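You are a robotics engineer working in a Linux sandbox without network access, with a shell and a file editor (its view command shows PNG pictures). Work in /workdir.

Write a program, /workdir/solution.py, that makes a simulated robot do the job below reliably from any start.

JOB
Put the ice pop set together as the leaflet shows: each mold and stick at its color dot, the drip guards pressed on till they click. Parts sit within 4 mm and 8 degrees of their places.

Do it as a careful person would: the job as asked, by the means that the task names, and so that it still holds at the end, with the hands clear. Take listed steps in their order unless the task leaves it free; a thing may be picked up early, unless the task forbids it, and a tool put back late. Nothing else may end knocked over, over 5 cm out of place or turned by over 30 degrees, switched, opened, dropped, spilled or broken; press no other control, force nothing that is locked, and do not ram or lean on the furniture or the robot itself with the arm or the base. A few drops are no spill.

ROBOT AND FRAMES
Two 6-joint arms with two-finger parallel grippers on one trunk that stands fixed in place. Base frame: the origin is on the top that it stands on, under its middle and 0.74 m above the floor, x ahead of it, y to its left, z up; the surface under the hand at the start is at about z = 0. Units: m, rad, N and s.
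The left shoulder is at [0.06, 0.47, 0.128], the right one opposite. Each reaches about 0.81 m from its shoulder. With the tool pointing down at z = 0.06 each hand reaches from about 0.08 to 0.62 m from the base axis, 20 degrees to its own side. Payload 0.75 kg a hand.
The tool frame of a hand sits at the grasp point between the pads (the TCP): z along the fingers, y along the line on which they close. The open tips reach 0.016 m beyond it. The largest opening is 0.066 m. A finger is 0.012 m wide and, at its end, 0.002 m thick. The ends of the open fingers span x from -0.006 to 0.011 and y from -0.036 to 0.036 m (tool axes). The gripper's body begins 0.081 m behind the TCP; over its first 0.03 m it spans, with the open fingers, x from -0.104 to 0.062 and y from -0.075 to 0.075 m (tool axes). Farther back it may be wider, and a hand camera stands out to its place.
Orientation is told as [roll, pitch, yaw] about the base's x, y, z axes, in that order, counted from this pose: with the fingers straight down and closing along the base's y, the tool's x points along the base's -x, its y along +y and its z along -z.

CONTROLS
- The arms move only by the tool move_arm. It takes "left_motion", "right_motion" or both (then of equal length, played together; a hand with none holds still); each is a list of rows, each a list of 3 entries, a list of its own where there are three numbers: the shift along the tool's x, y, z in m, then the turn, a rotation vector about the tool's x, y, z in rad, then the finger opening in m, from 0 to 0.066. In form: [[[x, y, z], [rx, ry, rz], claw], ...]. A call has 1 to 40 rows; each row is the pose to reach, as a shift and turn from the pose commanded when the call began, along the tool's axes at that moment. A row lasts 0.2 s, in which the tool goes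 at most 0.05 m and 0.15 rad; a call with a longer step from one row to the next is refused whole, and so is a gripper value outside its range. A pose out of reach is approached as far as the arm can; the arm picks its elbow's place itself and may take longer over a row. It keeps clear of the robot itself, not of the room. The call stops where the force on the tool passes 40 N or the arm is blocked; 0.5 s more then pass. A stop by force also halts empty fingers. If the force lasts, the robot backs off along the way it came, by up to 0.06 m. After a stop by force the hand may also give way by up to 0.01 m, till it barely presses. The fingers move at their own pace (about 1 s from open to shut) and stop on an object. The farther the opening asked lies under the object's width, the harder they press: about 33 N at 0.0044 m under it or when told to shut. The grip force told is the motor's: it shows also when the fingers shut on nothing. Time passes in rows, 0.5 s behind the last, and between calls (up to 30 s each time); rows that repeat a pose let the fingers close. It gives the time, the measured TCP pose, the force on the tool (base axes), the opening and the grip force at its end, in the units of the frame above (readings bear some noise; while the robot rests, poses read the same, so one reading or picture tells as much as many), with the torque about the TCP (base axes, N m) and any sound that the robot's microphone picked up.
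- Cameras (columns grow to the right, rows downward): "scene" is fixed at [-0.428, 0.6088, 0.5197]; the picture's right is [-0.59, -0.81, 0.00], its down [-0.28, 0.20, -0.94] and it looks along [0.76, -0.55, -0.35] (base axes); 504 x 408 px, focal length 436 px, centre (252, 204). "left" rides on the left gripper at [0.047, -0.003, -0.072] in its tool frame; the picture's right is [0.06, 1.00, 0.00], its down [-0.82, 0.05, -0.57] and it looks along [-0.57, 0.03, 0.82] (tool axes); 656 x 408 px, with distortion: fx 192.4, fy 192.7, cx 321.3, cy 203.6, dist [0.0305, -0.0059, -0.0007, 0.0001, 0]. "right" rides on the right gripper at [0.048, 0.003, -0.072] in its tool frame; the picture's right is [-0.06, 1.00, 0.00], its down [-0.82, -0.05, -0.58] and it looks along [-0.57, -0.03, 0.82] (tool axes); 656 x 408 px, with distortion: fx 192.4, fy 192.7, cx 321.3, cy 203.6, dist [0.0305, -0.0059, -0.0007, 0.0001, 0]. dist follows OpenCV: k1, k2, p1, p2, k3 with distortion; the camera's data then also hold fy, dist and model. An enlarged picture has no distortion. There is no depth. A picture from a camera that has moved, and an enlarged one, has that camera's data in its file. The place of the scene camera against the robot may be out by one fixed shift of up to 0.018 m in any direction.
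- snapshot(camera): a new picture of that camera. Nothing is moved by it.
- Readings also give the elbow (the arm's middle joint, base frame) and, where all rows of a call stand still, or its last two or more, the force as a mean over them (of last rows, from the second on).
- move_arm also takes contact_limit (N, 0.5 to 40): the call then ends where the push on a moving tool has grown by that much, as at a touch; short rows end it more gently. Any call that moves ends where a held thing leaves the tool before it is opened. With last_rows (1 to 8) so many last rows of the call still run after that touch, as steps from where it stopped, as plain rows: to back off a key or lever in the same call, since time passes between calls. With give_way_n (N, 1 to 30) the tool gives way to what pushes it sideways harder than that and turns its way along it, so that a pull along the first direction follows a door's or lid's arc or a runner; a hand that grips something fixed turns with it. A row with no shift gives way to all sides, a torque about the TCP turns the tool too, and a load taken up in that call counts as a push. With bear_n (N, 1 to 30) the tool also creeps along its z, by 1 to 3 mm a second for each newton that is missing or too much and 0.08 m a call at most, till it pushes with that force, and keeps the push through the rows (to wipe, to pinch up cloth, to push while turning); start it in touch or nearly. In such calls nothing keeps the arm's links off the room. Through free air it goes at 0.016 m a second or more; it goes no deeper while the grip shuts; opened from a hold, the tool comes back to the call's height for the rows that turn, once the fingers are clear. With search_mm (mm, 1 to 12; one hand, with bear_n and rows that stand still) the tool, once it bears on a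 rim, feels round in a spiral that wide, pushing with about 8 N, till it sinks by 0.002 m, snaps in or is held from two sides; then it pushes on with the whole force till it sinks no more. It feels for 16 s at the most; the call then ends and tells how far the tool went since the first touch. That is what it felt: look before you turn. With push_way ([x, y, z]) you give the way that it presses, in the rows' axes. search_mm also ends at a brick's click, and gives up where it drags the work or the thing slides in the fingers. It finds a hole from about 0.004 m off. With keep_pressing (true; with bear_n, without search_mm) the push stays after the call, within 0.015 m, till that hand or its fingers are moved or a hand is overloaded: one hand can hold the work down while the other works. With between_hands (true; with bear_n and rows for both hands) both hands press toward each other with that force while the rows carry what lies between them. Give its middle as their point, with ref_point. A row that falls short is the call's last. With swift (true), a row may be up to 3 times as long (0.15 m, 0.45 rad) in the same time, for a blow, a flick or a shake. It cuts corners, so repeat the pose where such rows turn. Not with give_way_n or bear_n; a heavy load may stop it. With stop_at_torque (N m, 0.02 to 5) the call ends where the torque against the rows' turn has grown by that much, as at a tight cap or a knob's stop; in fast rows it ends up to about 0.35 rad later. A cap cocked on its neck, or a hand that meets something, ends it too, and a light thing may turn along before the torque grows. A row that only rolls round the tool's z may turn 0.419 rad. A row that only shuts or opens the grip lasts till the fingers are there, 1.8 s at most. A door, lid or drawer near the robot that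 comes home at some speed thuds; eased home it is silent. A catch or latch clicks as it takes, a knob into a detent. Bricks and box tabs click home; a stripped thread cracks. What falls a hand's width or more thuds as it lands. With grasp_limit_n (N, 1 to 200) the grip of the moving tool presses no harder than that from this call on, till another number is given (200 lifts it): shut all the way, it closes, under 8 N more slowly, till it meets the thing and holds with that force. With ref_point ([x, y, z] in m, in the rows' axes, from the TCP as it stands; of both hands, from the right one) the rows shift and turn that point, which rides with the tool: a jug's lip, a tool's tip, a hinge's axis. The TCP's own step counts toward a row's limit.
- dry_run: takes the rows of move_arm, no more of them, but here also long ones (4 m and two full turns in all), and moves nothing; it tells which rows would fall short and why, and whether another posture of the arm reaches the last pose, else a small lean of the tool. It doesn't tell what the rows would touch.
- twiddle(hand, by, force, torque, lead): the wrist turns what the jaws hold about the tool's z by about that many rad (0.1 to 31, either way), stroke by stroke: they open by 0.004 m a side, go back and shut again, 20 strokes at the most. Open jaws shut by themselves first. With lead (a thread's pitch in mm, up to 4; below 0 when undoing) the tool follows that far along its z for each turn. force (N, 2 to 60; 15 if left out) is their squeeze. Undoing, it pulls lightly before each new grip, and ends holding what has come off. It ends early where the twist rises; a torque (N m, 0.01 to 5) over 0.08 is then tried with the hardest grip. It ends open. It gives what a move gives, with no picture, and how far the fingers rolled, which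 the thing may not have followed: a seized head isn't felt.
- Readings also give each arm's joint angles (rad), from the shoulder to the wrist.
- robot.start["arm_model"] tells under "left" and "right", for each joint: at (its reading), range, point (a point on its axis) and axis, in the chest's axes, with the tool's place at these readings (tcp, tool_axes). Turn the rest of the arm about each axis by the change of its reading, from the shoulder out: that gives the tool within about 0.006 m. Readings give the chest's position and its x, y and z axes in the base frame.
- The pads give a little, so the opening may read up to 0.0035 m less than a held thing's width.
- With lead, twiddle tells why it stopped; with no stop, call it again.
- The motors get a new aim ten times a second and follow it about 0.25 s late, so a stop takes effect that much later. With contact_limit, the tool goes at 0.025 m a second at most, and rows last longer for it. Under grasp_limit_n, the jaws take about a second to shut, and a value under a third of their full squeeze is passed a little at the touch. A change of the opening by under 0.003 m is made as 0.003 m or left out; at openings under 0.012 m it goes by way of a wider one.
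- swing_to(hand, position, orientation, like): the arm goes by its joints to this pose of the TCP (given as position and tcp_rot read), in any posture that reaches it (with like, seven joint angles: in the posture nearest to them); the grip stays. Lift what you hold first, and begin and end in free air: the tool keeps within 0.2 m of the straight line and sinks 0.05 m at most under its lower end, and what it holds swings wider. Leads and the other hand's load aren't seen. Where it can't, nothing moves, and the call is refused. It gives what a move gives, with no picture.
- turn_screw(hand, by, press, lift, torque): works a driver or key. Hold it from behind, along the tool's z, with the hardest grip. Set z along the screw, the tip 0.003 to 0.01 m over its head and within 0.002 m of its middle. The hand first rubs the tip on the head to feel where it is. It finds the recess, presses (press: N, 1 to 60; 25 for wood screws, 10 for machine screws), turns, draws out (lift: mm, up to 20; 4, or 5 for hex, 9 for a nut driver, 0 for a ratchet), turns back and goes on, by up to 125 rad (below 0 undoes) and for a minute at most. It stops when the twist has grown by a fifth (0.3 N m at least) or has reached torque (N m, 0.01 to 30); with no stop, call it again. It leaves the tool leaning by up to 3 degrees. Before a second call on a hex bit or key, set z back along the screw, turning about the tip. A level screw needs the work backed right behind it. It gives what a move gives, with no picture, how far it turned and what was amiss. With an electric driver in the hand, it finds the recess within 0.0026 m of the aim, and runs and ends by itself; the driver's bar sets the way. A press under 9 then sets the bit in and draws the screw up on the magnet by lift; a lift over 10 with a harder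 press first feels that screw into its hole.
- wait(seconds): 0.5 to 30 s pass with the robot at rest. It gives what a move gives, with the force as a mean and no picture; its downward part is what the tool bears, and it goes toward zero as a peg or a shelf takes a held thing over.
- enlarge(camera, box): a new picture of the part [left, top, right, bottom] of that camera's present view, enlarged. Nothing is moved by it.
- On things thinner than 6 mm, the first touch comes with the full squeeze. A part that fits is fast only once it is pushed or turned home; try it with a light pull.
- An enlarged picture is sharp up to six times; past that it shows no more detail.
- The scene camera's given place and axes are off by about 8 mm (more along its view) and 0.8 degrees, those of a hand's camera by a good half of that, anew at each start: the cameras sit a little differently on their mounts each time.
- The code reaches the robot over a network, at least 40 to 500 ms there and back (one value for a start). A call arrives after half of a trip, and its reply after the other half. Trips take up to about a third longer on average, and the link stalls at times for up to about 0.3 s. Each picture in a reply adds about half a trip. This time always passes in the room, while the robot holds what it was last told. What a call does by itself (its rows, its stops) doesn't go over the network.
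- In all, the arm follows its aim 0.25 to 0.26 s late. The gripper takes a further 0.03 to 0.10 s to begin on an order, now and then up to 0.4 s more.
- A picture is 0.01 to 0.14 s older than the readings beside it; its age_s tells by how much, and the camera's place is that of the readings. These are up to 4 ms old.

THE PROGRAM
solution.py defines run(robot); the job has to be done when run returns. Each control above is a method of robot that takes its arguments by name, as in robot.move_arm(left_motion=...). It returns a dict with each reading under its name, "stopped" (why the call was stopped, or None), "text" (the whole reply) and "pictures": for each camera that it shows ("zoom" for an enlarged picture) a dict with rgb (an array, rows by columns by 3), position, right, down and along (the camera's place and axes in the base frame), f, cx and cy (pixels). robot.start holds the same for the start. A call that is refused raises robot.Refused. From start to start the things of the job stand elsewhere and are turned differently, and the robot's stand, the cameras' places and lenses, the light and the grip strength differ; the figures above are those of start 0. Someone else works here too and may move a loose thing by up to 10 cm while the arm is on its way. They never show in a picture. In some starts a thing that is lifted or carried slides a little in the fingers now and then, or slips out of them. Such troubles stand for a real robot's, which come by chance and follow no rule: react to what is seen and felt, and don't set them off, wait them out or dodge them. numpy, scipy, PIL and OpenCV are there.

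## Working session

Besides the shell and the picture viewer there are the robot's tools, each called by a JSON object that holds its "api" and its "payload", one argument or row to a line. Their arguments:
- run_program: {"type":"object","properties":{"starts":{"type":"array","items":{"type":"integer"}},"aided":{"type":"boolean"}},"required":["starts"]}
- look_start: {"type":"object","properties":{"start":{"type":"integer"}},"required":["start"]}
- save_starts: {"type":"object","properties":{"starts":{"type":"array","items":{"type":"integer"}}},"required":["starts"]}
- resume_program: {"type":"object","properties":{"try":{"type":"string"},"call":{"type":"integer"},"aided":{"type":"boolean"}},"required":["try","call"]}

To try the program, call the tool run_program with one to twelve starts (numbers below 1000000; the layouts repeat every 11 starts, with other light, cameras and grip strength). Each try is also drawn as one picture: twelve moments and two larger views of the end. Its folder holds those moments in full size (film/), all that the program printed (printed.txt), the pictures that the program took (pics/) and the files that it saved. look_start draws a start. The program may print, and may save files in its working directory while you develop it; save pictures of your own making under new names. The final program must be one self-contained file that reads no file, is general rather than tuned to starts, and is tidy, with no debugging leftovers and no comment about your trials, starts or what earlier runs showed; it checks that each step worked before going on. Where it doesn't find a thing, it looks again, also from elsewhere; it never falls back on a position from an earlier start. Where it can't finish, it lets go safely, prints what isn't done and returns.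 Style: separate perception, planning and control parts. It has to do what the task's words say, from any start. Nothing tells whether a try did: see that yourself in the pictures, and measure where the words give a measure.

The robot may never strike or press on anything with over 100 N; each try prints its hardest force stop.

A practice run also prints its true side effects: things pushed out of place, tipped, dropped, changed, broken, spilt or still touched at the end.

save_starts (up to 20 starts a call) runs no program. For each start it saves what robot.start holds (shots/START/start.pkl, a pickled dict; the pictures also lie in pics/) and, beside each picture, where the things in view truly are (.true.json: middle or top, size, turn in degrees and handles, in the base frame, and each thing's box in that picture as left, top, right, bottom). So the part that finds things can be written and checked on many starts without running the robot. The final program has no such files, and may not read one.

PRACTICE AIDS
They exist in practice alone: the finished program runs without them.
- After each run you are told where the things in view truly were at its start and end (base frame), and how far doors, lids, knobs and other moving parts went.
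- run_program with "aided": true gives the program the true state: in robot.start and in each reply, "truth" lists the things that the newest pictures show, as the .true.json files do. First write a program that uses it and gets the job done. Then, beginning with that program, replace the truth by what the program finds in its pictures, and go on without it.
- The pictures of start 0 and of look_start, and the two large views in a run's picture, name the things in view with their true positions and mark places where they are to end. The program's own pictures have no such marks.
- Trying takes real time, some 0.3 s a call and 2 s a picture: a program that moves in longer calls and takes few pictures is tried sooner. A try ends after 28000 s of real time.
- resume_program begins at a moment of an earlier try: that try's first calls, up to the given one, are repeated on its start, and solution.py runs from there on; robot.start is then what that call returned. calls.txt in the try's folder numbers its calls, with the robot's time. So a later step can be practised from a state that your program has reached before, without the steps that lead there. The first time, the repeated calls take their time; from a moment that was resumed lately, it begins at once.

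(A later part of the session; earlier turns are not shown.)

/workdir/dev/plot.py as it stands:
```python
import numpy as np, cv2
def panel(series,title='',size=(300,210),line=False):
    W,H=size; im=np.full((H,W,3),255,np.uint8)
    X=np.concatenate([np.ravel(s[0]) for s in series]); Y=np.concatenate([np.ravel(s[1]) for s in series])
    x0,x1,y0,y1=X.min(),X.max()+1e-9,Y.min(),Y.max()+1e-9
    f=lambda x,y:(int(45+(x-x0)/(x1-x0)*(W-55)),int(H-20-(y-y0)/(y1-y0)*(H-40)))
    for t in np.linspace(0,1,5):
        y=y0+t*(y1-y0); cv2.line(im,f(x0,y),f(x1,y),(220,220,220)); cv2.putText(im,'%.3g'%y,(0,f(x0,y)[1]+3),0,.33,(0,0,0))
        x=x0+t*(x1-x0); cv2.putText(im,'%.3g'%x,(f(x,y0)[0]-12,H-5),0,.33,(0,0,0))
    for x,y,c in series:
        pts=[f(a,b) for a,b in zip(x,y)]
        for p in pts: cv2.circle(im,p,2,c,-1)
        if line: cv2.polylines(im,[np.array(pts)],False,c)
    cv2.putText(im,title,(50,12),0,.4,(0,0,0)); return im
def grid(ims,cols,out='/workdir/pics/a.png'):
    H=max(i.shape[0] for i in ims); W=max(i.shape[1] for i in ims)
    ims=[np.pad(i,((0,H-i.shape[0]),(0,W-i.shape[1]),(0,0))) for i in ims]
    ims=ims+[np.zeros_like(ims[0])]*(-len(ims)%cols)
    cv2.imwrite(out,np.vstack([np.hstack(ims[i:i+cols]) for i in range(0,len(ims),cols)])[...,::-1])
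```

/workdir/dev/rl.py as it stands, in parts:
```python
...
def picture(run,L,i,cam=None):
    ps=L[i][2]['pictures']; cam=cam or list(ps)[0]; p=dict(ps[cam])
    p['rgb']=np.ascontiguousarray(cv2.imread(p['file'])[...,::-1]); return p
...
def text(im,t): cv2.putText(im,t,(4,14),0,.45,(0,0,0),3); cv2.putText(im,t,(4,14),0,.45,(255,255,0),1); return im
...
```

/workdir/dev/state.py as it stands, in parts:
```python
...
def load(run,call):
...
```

{"api": "run_program", "payload": {
  "starts": [0,1,2,3,4,5,6,7,8,9,10,11],
  "aided": true
}}

```text
start 0: the program ran to its end; ended at 1021 s after 460 calls; force stops 0; side effects: none; picture: runs/029_start0/film.png
truly, at the start (base frame, m): ice pop stand middle [0.239, -0.045, 0.009], turned 107.0 degrees; ice pop mold middle [0.472, 0.3, 0.012], turned -170.0 degrees; ice pop stick middle [0.35, -0.318, 0.064], turned -90.0 degrees; ice pop mold middle [0.216, 0.189, 0.053], turned 94.0 degrees; ice pop stick middle [0.35, -0.444, 0.064], turned -90.0 degrees; ice pop mold middle [0.352, 0.158, 0.053], turned -90.0 degrees; ice pop stick middle [0.35, -0.256, 0.064], turned -90.0 degrees; ice pop mold middle [0.275, 0.279, 0.053], turned -139.0 degrees; ice pop stick middle [0.35, -0.382, 0.064], turned -90.0 degrees; drip guard middle [0.262, -0.239, 0.017], turned -179.0 degrees; drip guard middle [0.245, -0.319, 0.017], turned -90.0 degrees; drip guard middle [0.285, -0.392, 0.017], turned -124.0 degrees; drip guard middle [0.201, -0.481, 0.013], turned -109.0 degrees; stick board middle [0.295, -0.35, 0.022], turned -90.0 degrees; leaflet middle [0.554, -0.396, 0.133], turned -89.0 degrees; mold board middle [0.3, 0.2, 0.012], turned -90.0 degrees
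truly, at the end (base frame, m): ice pop stand middle [0.239, -0.044, 0.009], turned 107.0 degrees; ice pop mold middle [0.257, -0.136, 0.049], turned -73.0 degrees; ice pop stick middle [0.225, -0.197, 0.005], turned 177.0 degrees; ice pop mold middle [0.24, -0.076, 0.049], turned 107.0 degrees; ice pop stick middle [0.239, -0.076, 0.085], turned -73.0 degrees; ice pop mold middle [0.223, -0.017, 0.049], turned -73.0 degrees; ice pop stick middle [0.223, -0.016, 0.085], turned -73.0 degrees; ice pop mold middle [0.205, 0.042, 0.049], turned -73.0 degrees; ice pop stick middle [0.205, 0.042, 0.085], turned -74.0 degrees; drip guard middle [0.257, -0.136, 0.096], turned -73.0 degrees; drip guard middle [0.205, 0.042, 0.096], turned -73.0 degrees; drip guard middle [0.223, -0.017, 0.096], turned -74.0 degrees; drip guard middle [0.24, -0.076, 0.096], turned 107.0 degrees; stick board middle [0.295, -0.35, 0.022], turned -90.0 degrees; leaflet middle [0.554, -0.396, 0.133], turned -89.0 degrees; mold board middle [0.3, 0.2, 0.012], turned -90.0 degrees
#113 INJECTED drop of orange mold row 6/16 at [0.255 0.05  0.227]
#113 the left arm stopped: the held thing left the tool.
#114 the orange mold slipped out.
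#370 INJECTED drop of red stick row 3/14 at [ 0.337 -0.287  0.239]
#370 the right arm stopped: the held thing left the tool.
#371 the red stick slipped out.
Not done: no stick sits at the red dot.
calls 461 real 1815 s in calls 1436 s

start 1: the program ran to its end; ended at 1146 s after 481 calls; force stops 0; side effects: none; picture: runs/029_start1/film.png
truly, at the start (base frame, m): ice pop stand middle [0.22, -0.049, 0.009], turned 155.0 degrees; ice pop mold middle [0.367, 0.343, 0.012], turned -92.0 degrees; ice pop stick middle [0.356, -0.315, 0.064], turned -91.0 degrees; ice pop mold middle [0.128, 0.093, 0.012], turned -162.0 degrees; ice pop stick middle [0.354, -0.442, 0.064], turned -91.0 degrees; ice pop mold middle [0.304, 0.122, 0.053], turned 87.0 degrees; ice pop stick middle [0.357, -0.253, 0.064], turned -91.0 degrees; ice pop mold middle [0.123, 0.218, 0.012], turned 12.0 degrees; ice pop stick middle [0.355, -0.38, 0.064], turned -91.0 degrees; drip guard middle [0.252, -0.253, 0.017], turned -91.0 degrees; drip guard middle [0.251, -0.315, 0.017], turned -91.0 degrees; drip guard middle [0.25, -0.377, 0.017], turned -91.0 degrees; drip guard middle [0.215, -0.46, 0.017], turned -64.0 degrees; mold board middle [0.295, 0.197, 0.012], turned -88.0 degrees; stick board middle [0.3, -0.347, 0.022], turned -91.0 degrees; leaflet middle [0.578, -0.444, 0.133], turned -89.0 degrees
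truly, at the end (base frame, m): ice pop stand middle [0.219, -0.049, 0.009], turned 155.0 degrees; ice pop mold middle [0.3, -0.096, 0.049], turned 155.0 degrees; ice pop stick middle [0.3, -0.096, 0.085], turned -25.0 degrees; ice pop mold middle [0.243, -0.07, 0.049], turned 155.0 degrees; ice pop stick middle [0.425, -0.436, 0.005], turned -109.0 degrees; ice pop mold middle [0.188, -0.043, 0.049], turned 155.0 degrees; ice pop stick middle [0.188, -0.043, 0.085], turned 154.0 degrees; ice pop mold middle [0.131, -0.016, 0.049], turned -26.0 degrees; ice pop stick middle [0.131, -0.016, 0.085], turned -25.0 degrees; drip guard middle [0.188, -0.043, 0.096], turned 154.0 degrees; drip guard middle [0.243, -0.07, 0.096], turned 155.0 degrees; drip guard middle [0.3, -0.096, 0.096], turned 154.0 degrees; drip guard middle [0.131, -0.016, 0.096], turned 155.0 degrees; stick board middle [0.3, -0.347, 0.022], turned -91.0 degrees; leaflet middle [0.578, -0.444, 0.133], turned -89.0 degrees; mold board middle [0.295, 0.197, 0.012], turned -88.0 degrees
#330 INJECTED drop of drip guard row 10/23 at [ 0.295 -0.212  0.213]
#330 the right arm stopped: the held thing left the tool.
#331 the drip guard slipped out.
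#460 INJECTED drop of orange stick row 4/20 at [ 0.367 -0.374  0.249]
#460 the right arm stopped: the held thing left the tool.
#461 the orange stick slipped out.
Not done: no stick sits at the orange dot.
calls 482 real 2035 s in calls 1689 s

start 2: the program ran to its end; ended at 1061 s after 459 calls; force stops 0; side effects: none; picture: runs/029_start2/film.png
truly, at the start (base frame, m): ice pop stand middle [0.212, -0.047, 0.009], turned 18.0 degrees; ice pop mold middle [0.402, 0.286, 0.053], turned -115.0 degrees; ice pop stick middle [0.367, -0.316, 0.064], turned -92.0 degrees; ice pop mold middle [0.257, 0.151, 0.053], turned -86.0 degrees; ice pop stick middle [0.362, -0.442, 0.064], turned -92.0 degrees; ice pop mold middle [0.361, 0.069, 0.012], turned -91.0 degrees; ice pop stick middle [0.37, -0.254, 0.064], turned -92.0 degrees; ice pop mold middle [0.301, 0.271, 0.053], turned -178.0 degrees; ice pop stick middle [0.365, -0.38, 0.064], turned -92.0 degrees; drip guard middle [0.305, -0.218, 0.015], turned -174.0 degrees; drip guard middle [0.262, -0.313, 0.017], turned -92.0 degrees; drip guard middle [0.217, -0.388, 0.017], turned 167.0 degrees; drip guard middle [0.23, -0.47, 0.015], turned -121.0 degrees; leaflet middle [0.576, -0.462, 0.133], turned -87.0 degrees; stick board middle [0.311, -0.346, 0.022], turned -92.0 degrees; mold board middle [0.305, 0.197, 0.012], turned -86.0 degrees
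truly, at the end (base frame, m): ice pop stand middle [0.212, -0.047, 0.009], turned 18.0 degrees; ice pop mold middle [0.122, -0.068, 0.049], turned -162.0 degrees; ice pop stick middle [0.121, -0.068, 0.085], turned 17.0 degrees; ice pop mold middle [0.181, -0.049, 0.049], turned 18.0 degrees; ice pop stick middle [0.181, -0.048, 0.085], turned 19.0 degrees; ice pop mold middle [0.239, -0.03, 0.049], turned -161.0 degrees; ice pop stick middle [0.24, -0.03, 0.085], turned 19.0 degrees; ice pop mold middle [0.298, -0.011, 0.049], turned 18.0 degrees; ice pop stick middle [0.407, -0.339, 0.013], turned 33.0 degrees; drip guard middle [0.298, -0.011, 0.096], turned -162.0 degrees; drip guard middle [0.122, -0.068, 0.096], turned 17.0 degrees; drip guard middle [0.239, -0.03, 0.096], turned 19.0 degrees; drip guard middle [0.181, -0.049, 0.096], turned -161.0 degrees; stick board middle [0.311, -0.347, 0.022], turned -93.0 degrees; leaflet middle [0.576, -0.462, 0.133], turned -87.0 degrees; mold board middle [0.305, 0.197, 0.012], turned -86.0 degrees
#220 INJECTED drop of drip guard row 10/40 at [ 0.293 -0.244  0.151]
#220 the right arm stopped: the held thing left the tool.
#221 the drip guard slipped out.
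#411 INJECTED drop of blue stick row 5/22 at [ 0.384 -0.286  0.242]
#411 the right arm stopped: the held thing left the tool.
#412 the blue stick slipped out.
Not done: no stick sits at the blue dot.
calls 460 real 1925 s in calls 1573 s

start 3: the program ran to its end; ended at 1422 s after 549 calls; force stops 0; side effects: none; picture: runs/029_start3/film.png
truly, at the start (base frame, m): ice pop stand middle [0.226, -0.001, 0.009], turned -164.0 degrees; ice pop mold middle [0.352, 0.292, 0.053], turned -90.0 degrees; ice pop stick middle [0.357, -0.245, 0.064], turned -82.0 degrees; ice pop mold middle [0.203, 0.2, 0.053], turned 169.0 degrees; ice pop stick middle [0.374, -0.37, 0.064], turned -82.0 degrees; ice pop mold middle [0.401, 0.183, 0.053], turned 142.0 degrees; ice pop stick middle [0.348, -0.184, 0.064], turned -82.0 degrees; ice pop mold middle [0.285, 0.332, 0.053], turned 71.0 degrees; ice pop stick middle [0.366, -0.309, 0.064], turned -82.0 degrees; drip guard middle [0.244, -0.2, 0.017], turned -82.0 degrees; drip guard middle [0.253, -0.261, 0.017], turned -82.0 degrees; drip guard middle [0.262, -0.322, 0.017], turned -82.0 degrees; drip guard middle [0.211, -0.407, 0.012], turned -166.0 degrees; mold board middle [0.3, 0.25, 0.012], turned -90.0 degrees; stick board middle [0.307, -0.285, 0.022], turned -82.0 degrees; leaflet middle [0.566, -0.409, 0.133], turned -94.0 degrees
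truly, at the end (base frame, m): ice pop stand middle [0.226, -0.001, 0.009], turned -164.0 degrees; ice pop mold middle [0.317, 0.016, 0.049], turned 16.0 degrees; ice pop stick middle [0.317, 0.017, 0.085], turned 17.0 degrees; ice pop mold middle [0.258, 0.0, 0.049], turned 16.0 degrees; ice pop stick middle [0.258, -0.001, 0.085], turned 16.0 degrees; ice pop mold middle [0.198, -0.017, 0.049], turned 16.0 degrees; ice pop stick middle [0.198, -0.017, 0.085], turned -165.0 degrees; ice pop mold middle [0.139, -0.034, 0.049], turned 16.0 degrees; ice pop stick middle [0.139, -0.034, 0.085], turned 14.0 degrees; drip guard middle [0.198, -0.017, 0.096], turned 15.0 degrees; drip guard middle [0.317, 0.016, 0.096], turned 16.0 degrees; drip guard middle [0.139, -0.034, 0.096], turned 15.0 degrees; drip guard middle [0.258, 0.0, 0.096], turned 16.0 degrees; stick board middle [0.306, -0.284, 0.022], turned -82.0 degrees; mold board middle [0.3, 0.25, 0.012], turned -90.0 degrees; leaflet middle [0.566, -0.409, 0.133], turned -94.0 degrees
#139 INJECTED drop of green mold row 2/18 at [0.391 0.17  0.183]
#139 the left arm stopped: the held thing left the tool.
#140 the green mold slipped out.
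#493 INJECTED drop of green stick row 6/18 at [ 0.294 -0.108  0.237]
#493 the right arm stopped: the held thing left the tool.
#494 the green stick slipped out.
The ice pop set is put together.
calls 550 real 2546 s in calls 2180 s

start 4: the program ran to its end; ended at 1067 s after 493 calls; force stops 0; side effects: none; picture: runs/029_start4/film.png
truly, at the start (base frame, m): ice pop stand middle [0.269, -0.061, 0.009], turned 106.0 degrees; ice pop mold middle [0.272, 0.276, 0.053], turned -153.0 degrees; ice pop stick middle [0.35, -0.318, 0.064], turned -90.0 degrees; ice pop mold middle [0.238, 0.081, 0.026], turned 106.0 degrees; ice pop stick middle [0.35, -0.444, 0.064], turned -90.0 degrees; ice pop mold middle [0.344, 0.153, 0.053], turned -82.0 degrees; ice pop stick middle [0.35, -0.256, 0.064], turned -90.0 degrees; ice pop mold middle [0.192, 0.205, 0.053], turned -90.0 degrees; ice pop stick middle [0.35, -0.382, 0.064], turned -90.0 degrees; drip guard middle [0.245, -0.257, 0.017], turned -90.0 degrees; drip guard middle [0.245, -0.319, 0.017], turned -90.0 degrees; drip guard middle [0.234, -0.375, 0.017], turned 102.0 degrees; drip guard middle [0.245, -0.443, 0.017], turned -90.0 degrees; mold board middle [0.279, 0.221, 0.012], turned -76.0 degrees; stick board middle [0.295, -0.35, 0.022], turned -90.0 degrees; leaflet middle [0.57, -0.455, 0.133], turned -87.0 degrees
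truly, at the end (base frame, m): ice pop stand middle [0.269, -0.062, 0.009], turned 106.0 degrees; ice pop mold middle [0.287, -0.154, 0.049], turned 106.0 degrees; ice pop stick middle [0.287, -0.154, 0.085], turned -75.0 degrees; ice pop mold middle [0.27, -0.094, 0.049], turned -74.0 degrees; ice pop stick middle [0.418, -0.366, 0.008], turned 138.0 degrees; ice pop mold middle [0.252, -0.034, 0.049], turned -74.0 degrees; ice pop stick middle [0.253, -0.034, 0.085], turned -74.0 degrees; ice pop mold middle [0.235, 0.025, 0.049], turned 107.0 degrees; ice pop stick middle [0.235, 0.024, 0.085], turned -73.0 degrees; drip guard middle [0.287, -0.154, 0.096], turned -74.0 degrees; drip guard middle [0.27, -0.094, 0.096], turned 106.0 degrees; drip guard middle [0.252, -0.034, 0.096], turned -74.0 degrees; drip guard middle [0.235, 0.025, 0.096], turned 106.0 degrees; stick board middle [0.295, -0.35, 0.022], turned -90.0 degrees; mold board middle [0.279, 0.221, 0.012], turned -76.0 degrees; leaflet middle [0.57, -0.456, 0.133], turned -87.0 degrees
#114 the part does not go in.
#124 the part does not go in.
#136 the part does not go in.
#155 the part does not go in.
#448 INJECTED drop of orange stick row 6/19 at [ 0.367 -0.327  0.276]
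#448 the right arm stopped: the held thing left the tool.
#449 the orange stick slipped out.
Not done: no stick sits at the orange dot.
calls 494 real 1912 s in calls 1560 s

start 5: the program ran to its end; ended at 1150 s after 532 calls; force stops 0; side effects: none; picture: runs/029_start5/film.png
truly, at the start (base frame, m): ice pop stand middle [0.215, -0.132, 0.009], turned 178.0 degrees; ice pop mold middle [0.38, 0.284, 0.053], turned 110.0 degrees; ice pop stick middle [0.36, -0.311, 0.064], turned -90.0 degrees; ice pop mold middle [0.197, 0.13, 0.053], turned 179.0 degrees; ice pop stick middle [0.361, -0.438, 0.064], turned -90.0 degrees; ice pop mold middle [0.321, 0.042, 0.012], turned -86.0 degrees; ice pop stick middle [0.36, -0.249, 0.064], turned -90.0 degrees; ice pop mold middle [0.234, 0.208, 0.053], turned -104.0 degrees; ice pop stick middle [0.36, -0.376, 0.064], turned -90.0 degrees; drip guard middle [0.255, -0.251, 0.017], turned -90.0 degrees; drip guard middle [0.255, -0.313, 0.017], turned -90.0 degrees; drip guard middle [0.255, -0.375, 0.017], turned -90.0 degrees; drip guard middle [0.195, -0.466, 0.013], turned -3.0 degrees; stick board middle [0.305, -0.344, 0.022], turned -90.0 degrees; mold board middle [0.3, 0.2, 0.012], turned -90.0 degrees; leaflet middle [0.548, -0.417, 0.133], turned -95.0 degrees
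truly, at the end (base frame, m): ice pop stand middle [0.218, -0.131, 0.009], turned 177.0 degrees; ice pop mold middle [0.31, -0.144, 0.049], turned -3.0 degrees; ice pop stick middle [0.31, -0.144, 0.085], turned 176.0 degrees; ice pop mold middle [0.248, -0.141, 0.049], turned 177.0 degrees; ice pop stick middle [0.248, -0.14, 0.085], turned -3.0 degrees; ice pop mold middle [0.186, -0.137, 0.049], turned 177.0 degrees; ice pop stick middle [0.186, -0.137, 0.085], turned 177.0 degrees; ice pop mold middle [0.124, -0.135, 0.049], turned 177.0 degrees; ice pop stick middle [0.124, -0.135, 0.085], turned -2.0 degrees; drip guard middle [0.248, -0.141, 0.096], turned 177.0 degrees; drip guard middle [0.31, -0.144, 0.096], turned 176.0 degrees; drip guard middle [0.124, -0.135, 0.096], turned 178.0 degrees; drip guard middle [0.186, -0.137, 0.096], turned -3.0 degrees; stick board middle [0.305, -0.344, 0.022], turned -90.0 degrees; leaflet middle [0.548, -0.417, 0.133], turned -95.0 degrees; mold board middle [0.3, 0.2, 0.012], turned -90.0 degrees
#111 the part does not go in.
#121 the part does not go in.
#139 the part does not go in.
#254 INJECTED drop of drip guard row 15/40 at [ 0.284 -0.311  0.158]
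#254 the right arm stopped: the held thing left the tool.
#255 the drip guard slipped out.
#385 the drip guard is not where it was.
#474 INJECTED drop of red stick row 2/19 at [ 0.356 -0.298  0.209]
#474 the right arm stopped: the held thing left the tool.
#475 the red stick slipped out.
The ice pop set is put together.
calls 533 real 2218 s in calls 1852 s

start 6: the program ran to its end; ended at 1571 s after 711 calls; force stops 0; side effects: none; picture: runs/029_start6/film.png
truly, at the start (base frame, m): ice pop stand middle [0.098, -0.107, 0.009], turned -119.0 degrees; ice pop mold middle [-0.118, 0.321, 0.012], turned -56.0 degrees; ice pop stick middle [0.358, -0.19, 0.064], turned -49.0 degrees; ice pop mold middle [0.05, 0.048, 0.023], turned 46.0 degrees; ice pop stick middle [0.44, -0.286, 0.064], turned -49.0 degrees; ice pop mold middle [0.126, 0.137, 0.012], turned -24.0 degrees; ice pop stick middle [0.318, -0.143, 0.064], turned -49.0 degrees; ice pop mold middle [-0.137, 0.127, 0.053], turned -44.0 degrees; ice pop stick middle [0.4, -0.239, 0.064], turned -49.0 degrees; drip guard middle [0.206, -0.225, 0.017], turned -169.0 degrees; drip guard middle [0.279, -0.259, 0.017], turned -49.0 degrees; drip guard middle [0.319, -0.306, 0.017], turned -49.0 degrees; drip guard middle [0.36, -0.353, 0.017], turned -49.0 degrees; stick board middle [0.337, -0.25, 0.022], turned -49.0 degrees; leaflet middle [0.549, -0.099, 0.133], turned -48.0 degrees
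truly, at the end (base frame, m): ice pop stand middle [0.096, -0.109, 0.009], turned -119.0 degrees; ice pop mold middle [0.149, -0.031, 0.049], turned 61.0 degrees; ice pop stick middle [0.148, -0.032, 0.085], turned 61.0 degrees; ice pop mold middle [0.118, -0.086, 0.049], turned -119.0 degrees; ice pop stick middle [0.118, -0.086, 0.085], turned -118.0 degrees; ice pop mold middle [0.088, -0.14, 0.049], turned -119.0 degrees; ice pop stick middle [0.088, -0.14, 0.085], turned -118.0 degrees; ice pop mold middle [0.058, -0.194, 0.049], turned 61.0 degrees; ice pop stick middle [0.058, -0.194, 0.085], turned 60.0 degrees; drip guard middle [0.118, -0.086, 0.096], turned 61.0 degrees; drip guard middle [0.088, -0.14, 0.096], turned 61.0 degrees; drip guard middle [0.149, -0.031, 0.096], turned -119.0 degrees; drip guard middle [0.058, -0.194, 0.096], turned -119.0 degrees; stick board middle [0.337, -0.25, 0.022], turned -49.0 degrees
#143 the part does not go in.
#154 the part does not go in.
#166 the part does not go in.
#176 the part does not go in.
#190 the right arm has no free way.
#200 INJECTED drop of blue mold row 10/31 at [0.068 0.134 0.328]
#200 the left arm stopped: the held thing left the tool.
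#201 the blue mold slipped out.
#383 INJECTED drop of drip guard row 11/22 at [ 0.285 -0.155  0.206]
#383 the right arm stopped: the held thing left the tool.
#384 the drip guard slipped out.
#511 the part does not go in.
#527 the part does not go in.
#576 INJECTED drop of red stick row 8/23 at [ 0.27  -0.117  0.302]
#576 the right arm stopped: the held thing left the tool.
#577 the red stick slipped out.
The ice pop set is put together.
calls 712 real 2823 s in calls 2344 s

start 7: the program ran to its end; ended at 1207 s after 489 calls; force stops 0; side effects: none; picture: runs/029_start7/film.png
truly, at the start (base frame, m): ice pop stand middle [0.214, -0.045, 0.009], turned 88.0 degrees; ice pop mold middle [0.268, 0.36, 0.012], turned -58.0 degrees; ice pop stick middle [0.362, -0.307, 0.064], turned -94.0 degrees; ice pop mold middle [0.246, 0.204, 0.053], turned 65.0 degrees; ice pop stick middle [0.354, -0.434, 0.064], turned -94.0 degrees; ice pop mold middle [0.356, 0.124, 0.053], turned 99.0 degrees; ice pop stick middle [0.366, -0.246, 0.064], turned -94.0 degrees; ice pop mold middle [0.207, 0.27, 0.053], turned -45.0 degrees; ice pop stick middle [0.358, -0.372, 0.064], turned -94.0 degrees; drip guard middle [0.261, -0.24, 0.017], turned -94.0 degrees; drip guard middle [0.223, -0.31, 0.017], turned -89.0 degrees; drip guard middle [0.194, -0.377, 0.014], turned -35.0 degrees; drip guard middle [0.283, -0.448, 0.017], turned -86.0 degrees; mold board middle [0.3, 0.2, 0.012], turned -90.0 degrees; leaflet middle [0.574, -0.399, 0.133], turned -90.0 degrees; stick board middle [0.305, -0.336, 0.022], turned -94.0 degrees
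truly, at the end (base frame, m): ice pop stand middle [0.214, -0.045, 0.009], turned 89.0 degrees; ice pop mold middle [0.203, -0.138, 0.049], turned 89.0 degrees; ice pop stick middle [0.203, -0.138, 0.085], turned 89.0 degrees; ice pop mold middle [0.206, -0.076, 0.049], turned 89.0 degrees; ice pop stick middle [0.206, -0.076, 0.085], turned 89.0 degrees; ice pop mold middle [0.207, -0.014, 0.049], turned 89.0 degrees; ice pop stick middle [0.266, -0.198, 0.005], turned 178.0 degrees; ice pop mold middle [0.208, 0.048, 0.049], turned -91.0 degrees; ice pop stick middle [0.208, 0.048, 0.085], turned -92.0 degrees; drip guard middle [0.207, -0.014, 0.096], turned 88.0 degrees; drip guard middle [0.203, -0.138, 0.096], turned -91.0 degrees; drip guard middle [0.208, 0.048, 0.096], turned 88.0 degrees; drip guard middle [0.206, -0.076, 0.096], turned -91.0 degrees; stick board middle [0.305, -0.336, 0.022], turned -94.0 degrees; leaflet middle [0.574, -0.399, 0.133], turned -90.0 degrees; mold board middle [0.3, 0.2, 0.012], turned -90.0 degrees
#269 INJECTED drop of drip guard row 8/18 at [ 0.247 -0.111  0.203]
#269 the right arm stopped: the held thing left the tool.
#270 the drip guard slipped out.
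#344 the drip guard is not where it was.
#419 INJECTED drop of green stick row 8/31 at [ 0.338 -0.179  0.228]
#419 the right arm stopped: the held thing left the tool.
#420 the green stick slipped out.
Not done: no stick sits at the green dot.
calls 490 real 2216 s in calls 1830 s

start 8: the program ran to its end; ended at 1123 s after 495 calls; force stops 0; side effects: none; picture: runs/029_start8/film.png
truly, at the start (base frame, m): ice pop stand middle [0.225, -0.063, 0.009], turned -2.0 degrees; ice pop mold middle [0.401, 0.336, 0.012], turned 71.0 degrees; ice pop stick middle [0.348, -0.313, 0.064], turned -86.0 degrees; ice pop mold middle [0.204, 0.142, 0.053], turned 62.0 degrees; ice pop stick middle [0.358, -0.439, 0.064], turned -86.0 degrees; ice pop mold middle [0.346, 0.037, 0.023], turned -14.0 degrees; ice pop stick middle [0.344, -0.251, 0.064], turned -86.0 degrees; ice pop mold middle [0.268, 0.29, 0.053], turned -97.0 degrees; ice pop stick middle [0.353, -0.377, 0.064], turned -86.0 degrees; drip guard middle [0.288, -0.217, 0.012], turned 95.0 degrees; drip guard middle [0.244, -0.322, 0.017], turned -86.0 degrees; drip guard middle [0.248, -0.383, 0.017], turned -86.0 degrees; drip guard middle [0.222, -0.45, 0.017], turned 74.0 degrees; mold board middle [0.315, 0.203, 0.012], turned -97.0 degrees; stick board middle [0.296, -0.349, 0.022], turned -86.0 degrees; leaflet middle [0.546, -0.445, 0.133], turned -92.0 degrees
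truly, at the end (base frame, m): ice pop stand middle [0.225, -0.064, 0.009], turned -2.0 degrees; ice pop mold middle [0.133, -0.053, 0.049], turned -2.0 degrees; ice pop stick middle [0.133, -0.053, 0.085], turned 178.0 degrees; ice pop mold middle [0.195, -0.055, 0.049], turned 178.0 degrees; ice pop stick middle [0.334, -0.475, 0.009], turned -14.0 degrees; ice pop mold middle [0.256, -0.057, 0.049], turned 178.0 degrees; ice pop stick middle [0.255, -0.057, 0.085], turned 178.0 degrees; ice pop mold middle [0.318, -0.06, 0.049], turned 178.0 degrees; ice pop stick middle [0.318, -0.06, 0.085], turned -2.0 degrees; drip guard middle [0.318, -0.06, 0.096], turned 178.0 degrees; drip guard middle [0.256, -0.057, 0.096], turned 178.0 degrees; drip guard middle [0.133, -0.053, 0.096], turned -2.0 degrees; drip guard middle [0.195, -0.055, 0.096], turned 178.0 degrees; stick board middle [0.296, -0.349, 0.022], turned -86.0 degrees; leaflet middle [0.546, -0.445, 0.133], turned -92.0 degrees; mold board middle [0.315, 0.203, 0.012], turned -97.0 degrees
#176 the orange mold is not in line.
#210 INJECTED drop of red mold row 9/25 at [0.331 0.295 0.236]
#210 the left arm stopped: the held thing left the tool.
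#211 the red mold slipped out.
#326 the drip guard is not where it was.
#403 INJECTED drop of orange stick row 2/21 at [ 0.359 -0.424  0.207]
#403 the right arm stopped: the held thing left the tool.
#404 the orange stick slipped out.
Not done: no stick sits at the orange dot.
calls 496 real 1982 s in calls 1624 s

start 9: the program ran to its end; ended at 1095 s after 494 calls; force stops 0; side effects: none; picture: runs/029_start9/film.png
truly, at the start (base frame, m): ice pop stand middle [0.216, -0.113, 0.009], turned 162.0 degrees; ice pop mold middle [0.477, 0.217, 0.023], turned -84.0 degrees; ice pop stick middle [0.355, -0.319, 0.064], turned -93.0 degrees; ice pop mold middle [0.25, 0.117, 0.053], turned -89.0 degrees; ice pop stick middle [0.347, -0.446, 0.064], turned -93.0 degrees; ice pop mold middle [0.358, 0.046, 0.012], turned 86.0 degrees; ice pop stick middle [0.359, -0.258, 0.064], turned -93.0 degrees; ice pop mold middle [0.301, 0.362, 0.023], turned -3.0 degrees; ice pop stick middle [0.351, -0.384, 0.064], turned -93.0 degrees; drip guard middle [0.194, -0.25, 0.014], turned 91.0 degrees; drip guard middle [0.25, -0.314, 0.017], turned -93.0 degrees; drip guard middle [0.223, -0.38, 0.017], turned -86.0 degrees; drip guard middle [0.24, -0.463, 0.017], turned -11.0 degrees; stick board middle [0.298, -0.348, 0.022], turned -93.0 degrees; mold board middle [0.3, 0.2, 0.012], turned -90.0 degrees; leaflet middle [0.546, -0.428, 0.133], turned -92.0 degrees
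truly, at the end (base frame, m): ice pop stand middle [0.215, -0.114, 0.009], turned 163.0 degrees; ice pop mold middle [0.301, -0.15, 0.049], turned -17.0 degrees; ice pop stick middle [0.301, -0.15, 0.085], turned 162.0 degrees; ice pop mold middle [0.242, -0.131, 0.049], turned -17.0 degrees; ice pop stick middle [0.242, -0.132, 0.085], turned -19.0 degrees; ice pop mold middle [0.183, -0.113, 0.049], turned -17.0 degrees; ice pop stick middle [0.183, -0.113, 0.085], turned -17.0 degrees; ice pop mold middle [0.124, -0.095, 0.049], turned 162.0 degrees; ice pop stick middle [0.123, -0.095, 0.085], turned -18.0 degrees; drip guard middle [0.183, -0.113, 0.096], turned -17.0 degrees; drip guard middle [0.301, -0.15, 0.096], turned 163.0 degrees; drip guard middle [0.242, -0.131, 0.096], turned -17.0 degrees; drip guard middle [0.124, -0.095, 0.096], turned 162.0 degrees; stick board middle [0.298, -0.349, 0.022], turned -94.0 degrees; leaflet middle [0.546, -0.428, 0.133], turned -92.0 degrees; mold board middle [0.3, 0.2, 0.012], turned -90.0 degrees
#183 INJECTED drop of red mold row 6/19 at [0.427 0.148 0.154]
#183 the left arm stopped: the held thing left the tool.
#184 the red mold slipped out.
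#251 INJECTED drop of drip guard row 3/21 at [ 0.265 -0.288  0.119]
#251 the right arm stopped: the held thing left the tool.
#252 the drip guard slipped out.
#389 INJECTED drop of red stick row 5/17 at [ 0.34  -0.261  0.265]
#389 the right arm stopped: the held thing left the tool.
#390 the red stick slipped out.
The ice pop set is put together.
calls 495 real 1863 s in calls 1543 s

start 10: the program ran to its end; ended at 1231 s after 554 calls; force stops 0; side effects: none; picture: runs/029_start10/film.png
truly, at the start (base frame, m): ice pop stand middle [0.215, -0.088, 0.009], turned -143.0 degrees; ice pop mold middle [0.314, 0.271, 0.053], turned -85.0 degrees; ice pop stick middle [0.349, -0.328, 0.064], turned -90.0 degrees; ice pop mold middle [0.127, 0.19, 0.012], turned -10.0 degrees; ice pop stick middle [0.349, -0.455, 0.064], turned -90.0 degrees; ice pop mold middle [0.325, 0.043, 0.023], turned -138.0 degrees; ice pop stick middle [0.349, -0.266, 0.064], turned -90.0 degrees; ice pop mold middle [0.183, 0.345, 0.012], turned 101.0 degrees; ice pop stick middle [0.349, -0.393, 0.064], turned -90.0 degrees; drip guard middle [0.206, -0.253, 0.017], turned -90.0 degrees; drip guard middle [0.244, -0.329, 0.017], turned -90.0 degrees; drip guard middle [0.244, -0.391, 0.017], turned -90.0 degrees; drip guard middle [0.2, -0.463, 0.017], turned 109.0 degrees; stick board middle [0.294, -0.36, 0.022], turned -90.0 degrees; leaflet middle [0.541, -0.405, 0.133], turned -83.0 degrees; mold board middle [0.3, 0.2, 0.012], turned -90.0 degrees
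truly, at the end (base frame, m): ice pop stand middle [0.22, -0.089, 0.009], turned -145.0 degrees; ice pop mold middle [0.3, -0.042, 0.049], turned 36.0 degrees; ice pop stick middle [0.301, -0.042, 0.085], turned 36.0 degrees; ice pop mold middle [0.25, -0.077, 0.049], turned 36.0 degrees; ice pop stick middle [0.249, -0.077, 0.085], turned 35.0 degrees; ice pop mold middle [0.2, -0.113, 0.049], turned 35.0 degrees; ice pop stick middle [0.286, -0.128, 0.005], turned -151.0 degrees; ice pop mold middle [0.149, -0.149, 0.049], turned -144.0 degrees; ice pop stick middle [0.149, -0.149, 0.085], turned 35.0 degrees; drip guard middle [0.25, -0.077, 0.096], turned 36.0 degrees; drip guard middle [0.2, -0.113, 0.096], turned 35.0 degrees; drip guard middle [0.3, -0.042, 0.096], turned -144.0 degrees; drip guard middle [0.149, -0.149, 0.096], turned -145.0 degrees; stick board middle [0.294, -0.362, 0.022], turned -90.0 degrees; leaflet middle [0.541, -0.405, 0.133], turned -83.0 degrees; mold board middle [0.3, 0.2, 0.012], turned -90.0 degrees
#258 the part does not go in.
#269 the part does not go in.
#281 the part does not go in.
#296 the blue mold is not where it was.
#462 INJECTED drop of green stick row 12/24 at [ 0.255 -0.172  0.268]
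#462 the right arm stopped: the held thing left the tool.
#463 the green stick slipped out.
Not done: no stick sits at the green dot.
calls 555 real 2269 s in calls 1896 s

start 11: the program ran to its end; ended at 1810 s after 683 calls; force stops 1, the hardest at 47 N; side effects: none; picture: runs/029_start11/film.png
truly, at the start (base frame, m): ice pop stand middle [0.239, -0.045, 0.009], turned 107.0 degrees; ice pop mold middle [0.472, 0.3, 0.012], turned -170.0 degrees; ice pop stick middle [0.35, -0.318, 0.064], turned -90.0 degrees; ice pop mold middle [0.216, 0.189, 0.053], turned 94.0 degrees; ice pop stick middle [0.35, -0.444, 0.064], turned -90.0 degrees; ice pop mold middle [0.352, 0.158, 0.053], turned -90.0 degrees; ice pop stick middle [0.35, -0.256, 0.064], turned -90.0 degrees; ice pop mold middle [0.275, 0.279, 0.053], turned -139.0 degrees; ice pop stick middle [0.35, -0.382, 0.064], turned -90.0 degrees; drip guard middle [0.262, -0.239, 0.017], turned -179.0 degrees; drip guard middle [0.245, -0.319, 0.017], turned -90.0 degrees; drip guard middle [0.285, -0.392, 0.017], turned -124.0 degrees; drip guard middle [0.201, -0.481, 0.013], turned -109.0 degrees; stick board middle [0.295, -0.35, 0.022], turned -90.0 degrees; leaflet middle [0.554, -0.396, 0.133], turned -89.0 degrees; mold board middle [0.3, 0.2, 0.012], turned -90.0 degrees
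truly, at the end (base frame, m): ice pop stand middle [0.24, -0.045, 0.009], turned 107.0 degrees; ice pop mold middle [0.258, -0.137, 0.049], turned -73.0 degrees; ice pop stick middle [0.258, -0.137, 0.085], turned -75.0 degrees; ice pop mold middle [0.241, -0.077, 0.049], turned 107.0 degrees; ice pop stick middle [0.241, -0.077, 0.085], turned -72.0 degrees; ice pop mold middle [0.223, -0.018, 0.049], turned -73.0 degrees; ice pop stick middle [0.223, -0.018, 0.085], turned -73.0 degrees; ice pop mold middle [0.205, 0.042, 0.049], turned -73.0 degrees; ice pop stick middle [0.205, 0.042, 0.085], turned -73.0 degrees; drip guard middle [0.205, 0.042, 0.096], turned -72.0 degrees; drip guard middle [0.241, -0.077, 0.096], turned 106.0 degrees; drip guard middle [0.223, -0.018, 0.096], turned -73.0 degrees; drip guard middle [0.258, -0.137, 0.096], turned -75.0 degrees; stick board middle [0.295, -0.35, 0.022], turned -90.0 degrees; leaflet middle [0.554, -0.396, 0.133], turned -89.0 degrees; mold board middle [0.3, 0.2, 0.012], turned -90.0 degrees
#307 INJECTED drop of drip guard row 2/14 at [ 0.246 -0.295  0.108]
#307 the right arm stopped: the held thing left the tool.
#308 the drip guard slipped out.
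#425 the drip guard does not sit right.
#438 the right arm stopped: stopped in row 5 (right hand): the force on the tool passe
#451 the drip guard does not sit right.
#464 the drip guard does not sit right.
#477 the drip guard does not sit right.
#488 the drip guard does not sit right.
#501 the drip guard does not sit right.
#626 INJECTED drop of orange stick row 7/19 at [ 0.357 -0.269  0.256]
#626 the right arm stopped: the held thing left the tool.
#627 the orange stick slipped out.
The ice pop set is put together.
calls 684 real 3121 s in calls 2632 s
```

```bash
cd /workdir; for r in 026 027 028; do echo $r $(grep -l "does not go in" runs/${r}_start*/printed.txt | wc -l) $(cat runs/${r}_start*/printed.txt | grep -c "does not go in"); done; for s in 0 1 2 4 7 8 10; do echo "== $s"; grep -n -A14 "INJECTED drop of .* stick" runs/029_start$s/trace.txt | grep -v -E "refit|in hand" | cut -c1-190; done
```

```text
026 6 11
027 2 4
028 6 9
== 0
168:Trouble: INJECTED drop of red stick row 3/14 at [ 0.337 -0.287  0.239]
169-Trouble: the right arm stopped: the held thing left the tool.
170-Trouble: the red stick slipped out.
171- 828 #378 identify red stick at 224 -200 5: 223 -201 5 tilt 90 q0.77 f0.99 a0.83 c0.94 n198 views 2 (4.7s)
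172- 828 #378 plan orange stick slot 1 right w10 grasp-tilt 20 cost 1.3  (2.7s)
== 1
188:Trouble: INJECTED drop of orange stick row 4/20 at [ 0.367 -0.374  0.249]
189-Trouble: the right arm stopped: the held thing left the tool.
190-Trouble: the orange stick slipped out.
191-1074 #468 identify orange stick at 420 -430 24: 427 -434 5 tilt 90 q0.91 f0.97 a0.83 c1.00 n248 views 2 (7.1s)
192-1091 #472 identify orange stick at 420 -435 24: 427 -434 5 tilt 90 q0.89 f0.97 a0.84 c1.00 n245 views 2 (9.0s)
193-1109 #476 identify orange stick at 402 -494 11: 426 -434 5 tilt 89 q0.88 f0.94 a0.81 c1.00 n247 views 2 (4.7s)
194-1127 #480 identify orange stick at 425 -429 11: 427 -434 6 tilt 90 q0.84 f0.93 a0.80 c1.00 n225 views 2 (5.4s)
195-Not done: no stick sits at the orange dot.
196-calls 482 real 2035 s in calls 1689 s
== 2
180:Trouble: INJECTED drop of blue stick row 5/22 at [ 0.384 -0.286  0.242]
181-Trouble: the right arm stopped: the held thing left the tool.
182-Trouble: the blue stick slipped out.
183- 945 #419 identify blue stick at 405 -335 24: 409 -338 13 tilt 90 q0.85 f0.91 a0.76 c0.99 n232 views 2 (9.7s)
184- 945 #419 plan orange stick slot 1 right w10 grasp-tilt 12 cost 0.5  
== 4
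190:Trouble: INJECTED drop of orange stick row 6/19 at [ 0.367 -0.327  0.276]
191-Trouble: the right arm stopped: the held thing left the tool.
192-Trouble: the orange stick slipped out.
193- 949 #456 identify orange stick at 423 -372 24: 420 -367 8 tilt 93 q0.68 f0.98 a0.85 c0.97 n175 views 2 (5.1s)
194- 958 #458 identify orange stick at 423 -372 24: 420 -367 7 tilt 93 q0.69 f1.00 a0.89 c0.97 n262 views 3 (9.8s)
195- 958 #458 plan green stick slot 2 right w10 grasp-tilt 12 cost 0.6  
== 7
172:Trouble: INJECTED drop of green stick row 8/31 at [ 0.338 -0.179  0.228]
173-Trouble: the right arm stopped: the held thing left the tool.
174-Trouble: the green stick slipped out.
175-1036 #427 identify green stick at 266 -195 11: 264 -198 6 tilt 89 q0.84 f0.99 a0.85 c0.96 n221 views 2 (6.7s)
176-1036 #427 plan orange stick slot 1 right w10 grasp-tilt 12 cost 0.9  (4.4s)
== 8
163:Trouble: INJECTED drop of orange stick row 2/21 at [ 0.359 -0.424  0.207]
164-Trouble: the right arm stopped: the held thing left the tool.
165-Trouble: the orange stick slipped out.
166- 916 #411 identify orange stick at 319 -475 11: 337 -474 8 tilt 94 q0.85 f1.00 a0.85 c0.94 n220 views 2 (8.4s)
167- 916 #411 plan blue stick slot 3 right w10 grasp-tilt 20 cost 1.2  (6.6s)
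== 10
202:Trouble: INJECTED drop of green stick row 12/24 at [ 0.255 -0.172  0.268]
203-Trouble: the right arm stopped: the held thing left the tool.
204-Trouble: the green stick slipped out.
205-1032 #470 identify green stick at 287 -133 11: 287 -131 6 tilt 90 q0.77 f0.97 a0.82 c0.92 n201 views 2 (5.7s)
206-1032 #470 plan orange stick slot 1 right w10 grasp-tilt 20 cost 1.4  (3.4s)
```

```bash
cd /workdir; cat dev/state.py; cat dev/t98.py; cat dev/drops.py; for s in 0 1 2 4 7 8 10; do ls runs/029_start$s/pics | tail -2; done
```

```text
"""state.py RUN call...: replays a real run with the code it ran and stores the job's state right after those calls were digested; load(run,call) rebuilds it with the present code"""
import sys,pickle,numpy as np,io,contextlib,types,cv2
import replay,rl
def pack(job,M):
    sc=job.scene; P=lambda p:(p.shape.name,p.colour,p.pose,p.slot); g=dict(vars(sc.ground)); g['boards']=[(b.pose,b.half,b.radius) for b in g['boards']]; t=job.arms.carried
    V=lambda v:dict(side=v.calibration.side,joints=v.joints,opening=v.opening,rgb=cv2.imencode('.png',v.rgb)[1],f=v.focal,c=v.centre)
    return dict(parts=list(map(P,sc.parts)),first=list(map(P,sc.first_seen)),ground=g,dots=sc.dots,homes=job.planner.homes,readings={k:v for k,v in job.arms.by_side['left'].link.readings.items() if k!='pictures'},
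        cal={a.side:(a.calibration.mount,a.calibration.errors,a.calibration.palette.table,a.calibration.palette.white) for a in job.arms},
        carried=t and (P(t.part),t.slot,t.side,t.width,t.grasp),views=list(map(V,job.scout.views)),map_views=list(map(V,job.scout.map_views)),samples={k:V(v) for k,v in job.scout.samples.items()})
def load(run,call):
    import sol as S
    d=pickle.load(open(f'out/state_{run}_{call}.pkl','rb')); L=rl.load(run); rob=types.SimpleNamespace(start=L[0][2]); job=S.Job(rob); sc=job.scene
    P=lambda p:S.Part({x.name:x for x in (S.STAND,S.MOLD,S.GUARD,S.STICK)}[p[0]],*p[1:])
    sc.parts,sc.first_seen,sc.dots=list(map(P,d['parts'])),list(map(P,d['first'])),d['dots']; sc.ground=S.Ground.__new__(S.Ground); vars(sc.ground).update(d['ground']); sc.ground.boards=[S.Block(*b) for b in d['ground']['boards']]
    job.planner.homes.update(d['homes']); job.arms.by_side['left'].link.readings=d['readings']
    for a in job.arms: m,e,t,w=d['cal'][a.side]; a.calibration.adopt(e); a.calibration.palette.table,a.calibration.palette.white=t,w
    if d['carried']: p,*r=d['carried']; job.arms.carried=S.Transfer(P(p),*r,None,0)
    V=lambda v:S.View(dict(rgb=cv2.imdecode(v['rgb'],1),f=v['f'],cx=v['c'][0]+.5,cy=v['c'][1]+.5),job.arms.by_side[v['side']].calibration,v['joints'],v['opening'])
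    job.scout.views,job.scout.map_views,job.scout.samples=list(map(V,d['views'])),list(map(V,d['map_views'])),{k:V(v) for k,v in d['samples'].items()}
    return job
if __name__=='__main__':
    run=sys.argv[1]; calls=sorted(map(int,sys.argv[2:])); M=replay.module(run); box=[]
    class R(replay.Replay):
        def __getattr__(s,name):
            f=replay.Replay.__getattr__(s,name)
            def call(**k):
                if s.i in calls: pickle.dump(pack(box[0],M),open(f'out/state_{run}_{s.i}.pkl','wb')); print('saved',s.i,file=sys.stderr)
                return f(**k)
            return call
    rob=R(run,calls[-1]); box.append(M.Job(rob))
    try:
        with contextlib.redirect_stdout(io.StringIO()): box[0].assemble(); box[0].withdraw(); rob.i=len(rob.L)
    except replay.End: pass
import rl,sys,cv2,numpy as np
from plot import grid
run=sys.argv[1]; L=rl.load(run)
grid([rl.text(cv2.resize(rl.picture(run,L,int(i))['rgb'],None,fx=.5,fy=.5),'%s %s'%(i,L[int(i)][1]['camera'])) for i in sys.argv[2:]],4,'/workdir/pics/a.png')
"""drops.py shape N [layout indices]: planner-only recovery of parts dropped at random"""
import sys, state, sol as S, numpy as np, time, copy, pickle
from sol import *
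RUNS=[l.split() for l in open('firstplan.txt')]
SH={'mold':MOLD,'guard':GUARD,'stick':STICK}
WAYS={MOLD:[(Y,87.2),(Y,87.2),(Y,-87.2),(X,87.7),(X,-87.7),(X,180),(X,0)],GUARD:[(X,0),(X,180),(X,180),(X,180),(Y,90),(X,90)],STICK:[(Y,'f'),(Y,'f'),(Y,'f'),(X,'f')]}
def rest_of(shape,way):
    if way[1]!='f': return shape.resting(turn(way[0],way[1]*DEG))
    return shape.resting(turn(way[0],90*DEG))
def setup(job,shape,rng,base):
    sc=job.scene; sc.parts=[copy(p) for p in base]; slot=rng.integers(4)
    for sh in STEPS:
        for s in range(4):
            c=[p for p in sc.parts if p.shape is sh and p.colour==sc.colour(sh,s) and not p.fixed]
            if sh is shape and s==slot: continue
            if not c: c=[Part(sh,sc.colour(sh,s),np.eye(4))]; sc.parts+=c
            p=c[rng.integers(len(c))]; p.pose=sc.seat(sh,s); p.slot=s
        if sh is shape: break
    c=[p for p in sc.parts if p.shape is shape and p.colour==sc.colour(shape,slot) and not p.fixed]
    if not c: return None
    part=c[0]; a,b=part.pose[:2,3],sc.seat(shape,slot)[:2,3]
    for _ in range(300):
        way=WAYS[shape][rng.integers(len(WAYS[shape]))]; xy=a+(b-a)*rng.uniform()+rng.normal(0,.035,2)
        P=shift(*xy)@turn(Z,rng.uniform(0,7))@rest_of(shape,way)
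        C=place_points(P,np.vstack([shape.corners,shape.filling]))
        boards=[k for k in sc.ground.boards if k.half[2]==BOARD_TOP]
        if any(k.distance(C*(1,1,0)).max()<0 for k in boards): P=shift(z=BOARD_TOP)@P; C=C+(0,0,BOARD_TOP)
        if all(k.distance(C).min()>-1e-4 for k in sc.blocks(part)+FIXED_BLOCKS) and sc.ground.gaps(C).min()>0.0 and sc.ground.gaps(C+(0,0,1)).min()>.075:
            part.pose=P; return part,slot,way
def lie(p):
    z=p.pose[2,:3]; k=np.argmax(np.abs(z)); return '+-'[int(z[k]<0)]+'xyz'[k]
def trial(job,shape,part,verbose=False):
    pl=job.planner; pl.troubles=1; steps=[]
    for it in range(6):
        t0=time.time(); plan=shape is MOLD and pl.draw_out(part)
        if plan:
            T=part.pose@plan[1]; part.pose=T@plan[2]@invert(T)@part.pose; steps.append('draw'); continue
        t=pl.next_transfer(shape)
        if t is None: return False,steps+['none']
        if t.rest is None: return True,steps+['seat %.0f (%.0fs)'%(t.cost,time.time()-t0)]
        part.pose=t.rest.pose; steps.append('%s %.0f (%.0fs)'%(lie(part),t.cost,time.time()-t0))
    return False,steps
def case(i,shape,k,cache={}):
    if i not in cache: job=state.load(RUNS[i][0],int(RUNS[i][1])); job.scout.views=job.scout.map_views=[]; cache[i]=job,list(job.scene.parts)
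    job,base=cache[i]; r=setup(job,shape,np.random.default_rng([i,k]),base); job.planner.random=np.random.default_rng(0)
    return job,r
if __name__=='__main__':
    shape=SH[sys.argv[1]]; N=int(sys.argv[2]); good=n=0
    for i in map(int,sys.argv[3:]) if len(sys.argv)>3 else range(11):
        for k in range(N):
            job,r=case(i,shape,k)
            if r is None: continue
            part,slot,way=r; at=(part.pose[:3,3]*1000).round().astype(int); l=lie(part); ok,steps=trial(job,shape,part); good+=ok; n+=1
            print('ok  ' if ok else 'FAIL',i,k,l,at,' | '.join(steps),flush=True)
    print('RESULT',sys.argv[1],good,n)
509_zoom.json
509_zoom.png
532_zoom.json
532_zoom.png
509_zoom.json
509_zoom.png
541_zoom.json
541_zoom.png
543_zoom.json
543_zoom.png
544_zoom.json
544_zoom.png
606_zoom.json
606_zoom.png
```

```bash
cd /workdir/dev; export OMP_NUM_THREADS=1 OPENBLAS_NUM_THREADS=1; python - <<'E'
import rl,cv2,numpy as np
from plot import grid
ims=[]
for s,c in ((0,378),(1,468),(2,419),(4,456),(7,427),(8,411),(10,470)):
    run='029_start%d'%s; L=rl.load(run)
    i=max(k for k in range(c+1) if L[k][0]=='enlarge')
    ims.append(rl.text(cv2.resize(rl.picture(run,L,i)['rgb'],None,fx=.7,fy=.7),'start %d #%d'%(s,i)))
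grid(ims,3,'/workdir/pics/a.png')
E
(printf '%s\n' "029_start0 379" "029_start1 469" "029_start2 420" "029_start4 459" "029_start7 428" "029_start8 412" "029_start10 471" | xargs -P 2 -L1 python state.py > out/state029.txt 2>&1 &) ; sleep 1
```

```text
(no output)
```

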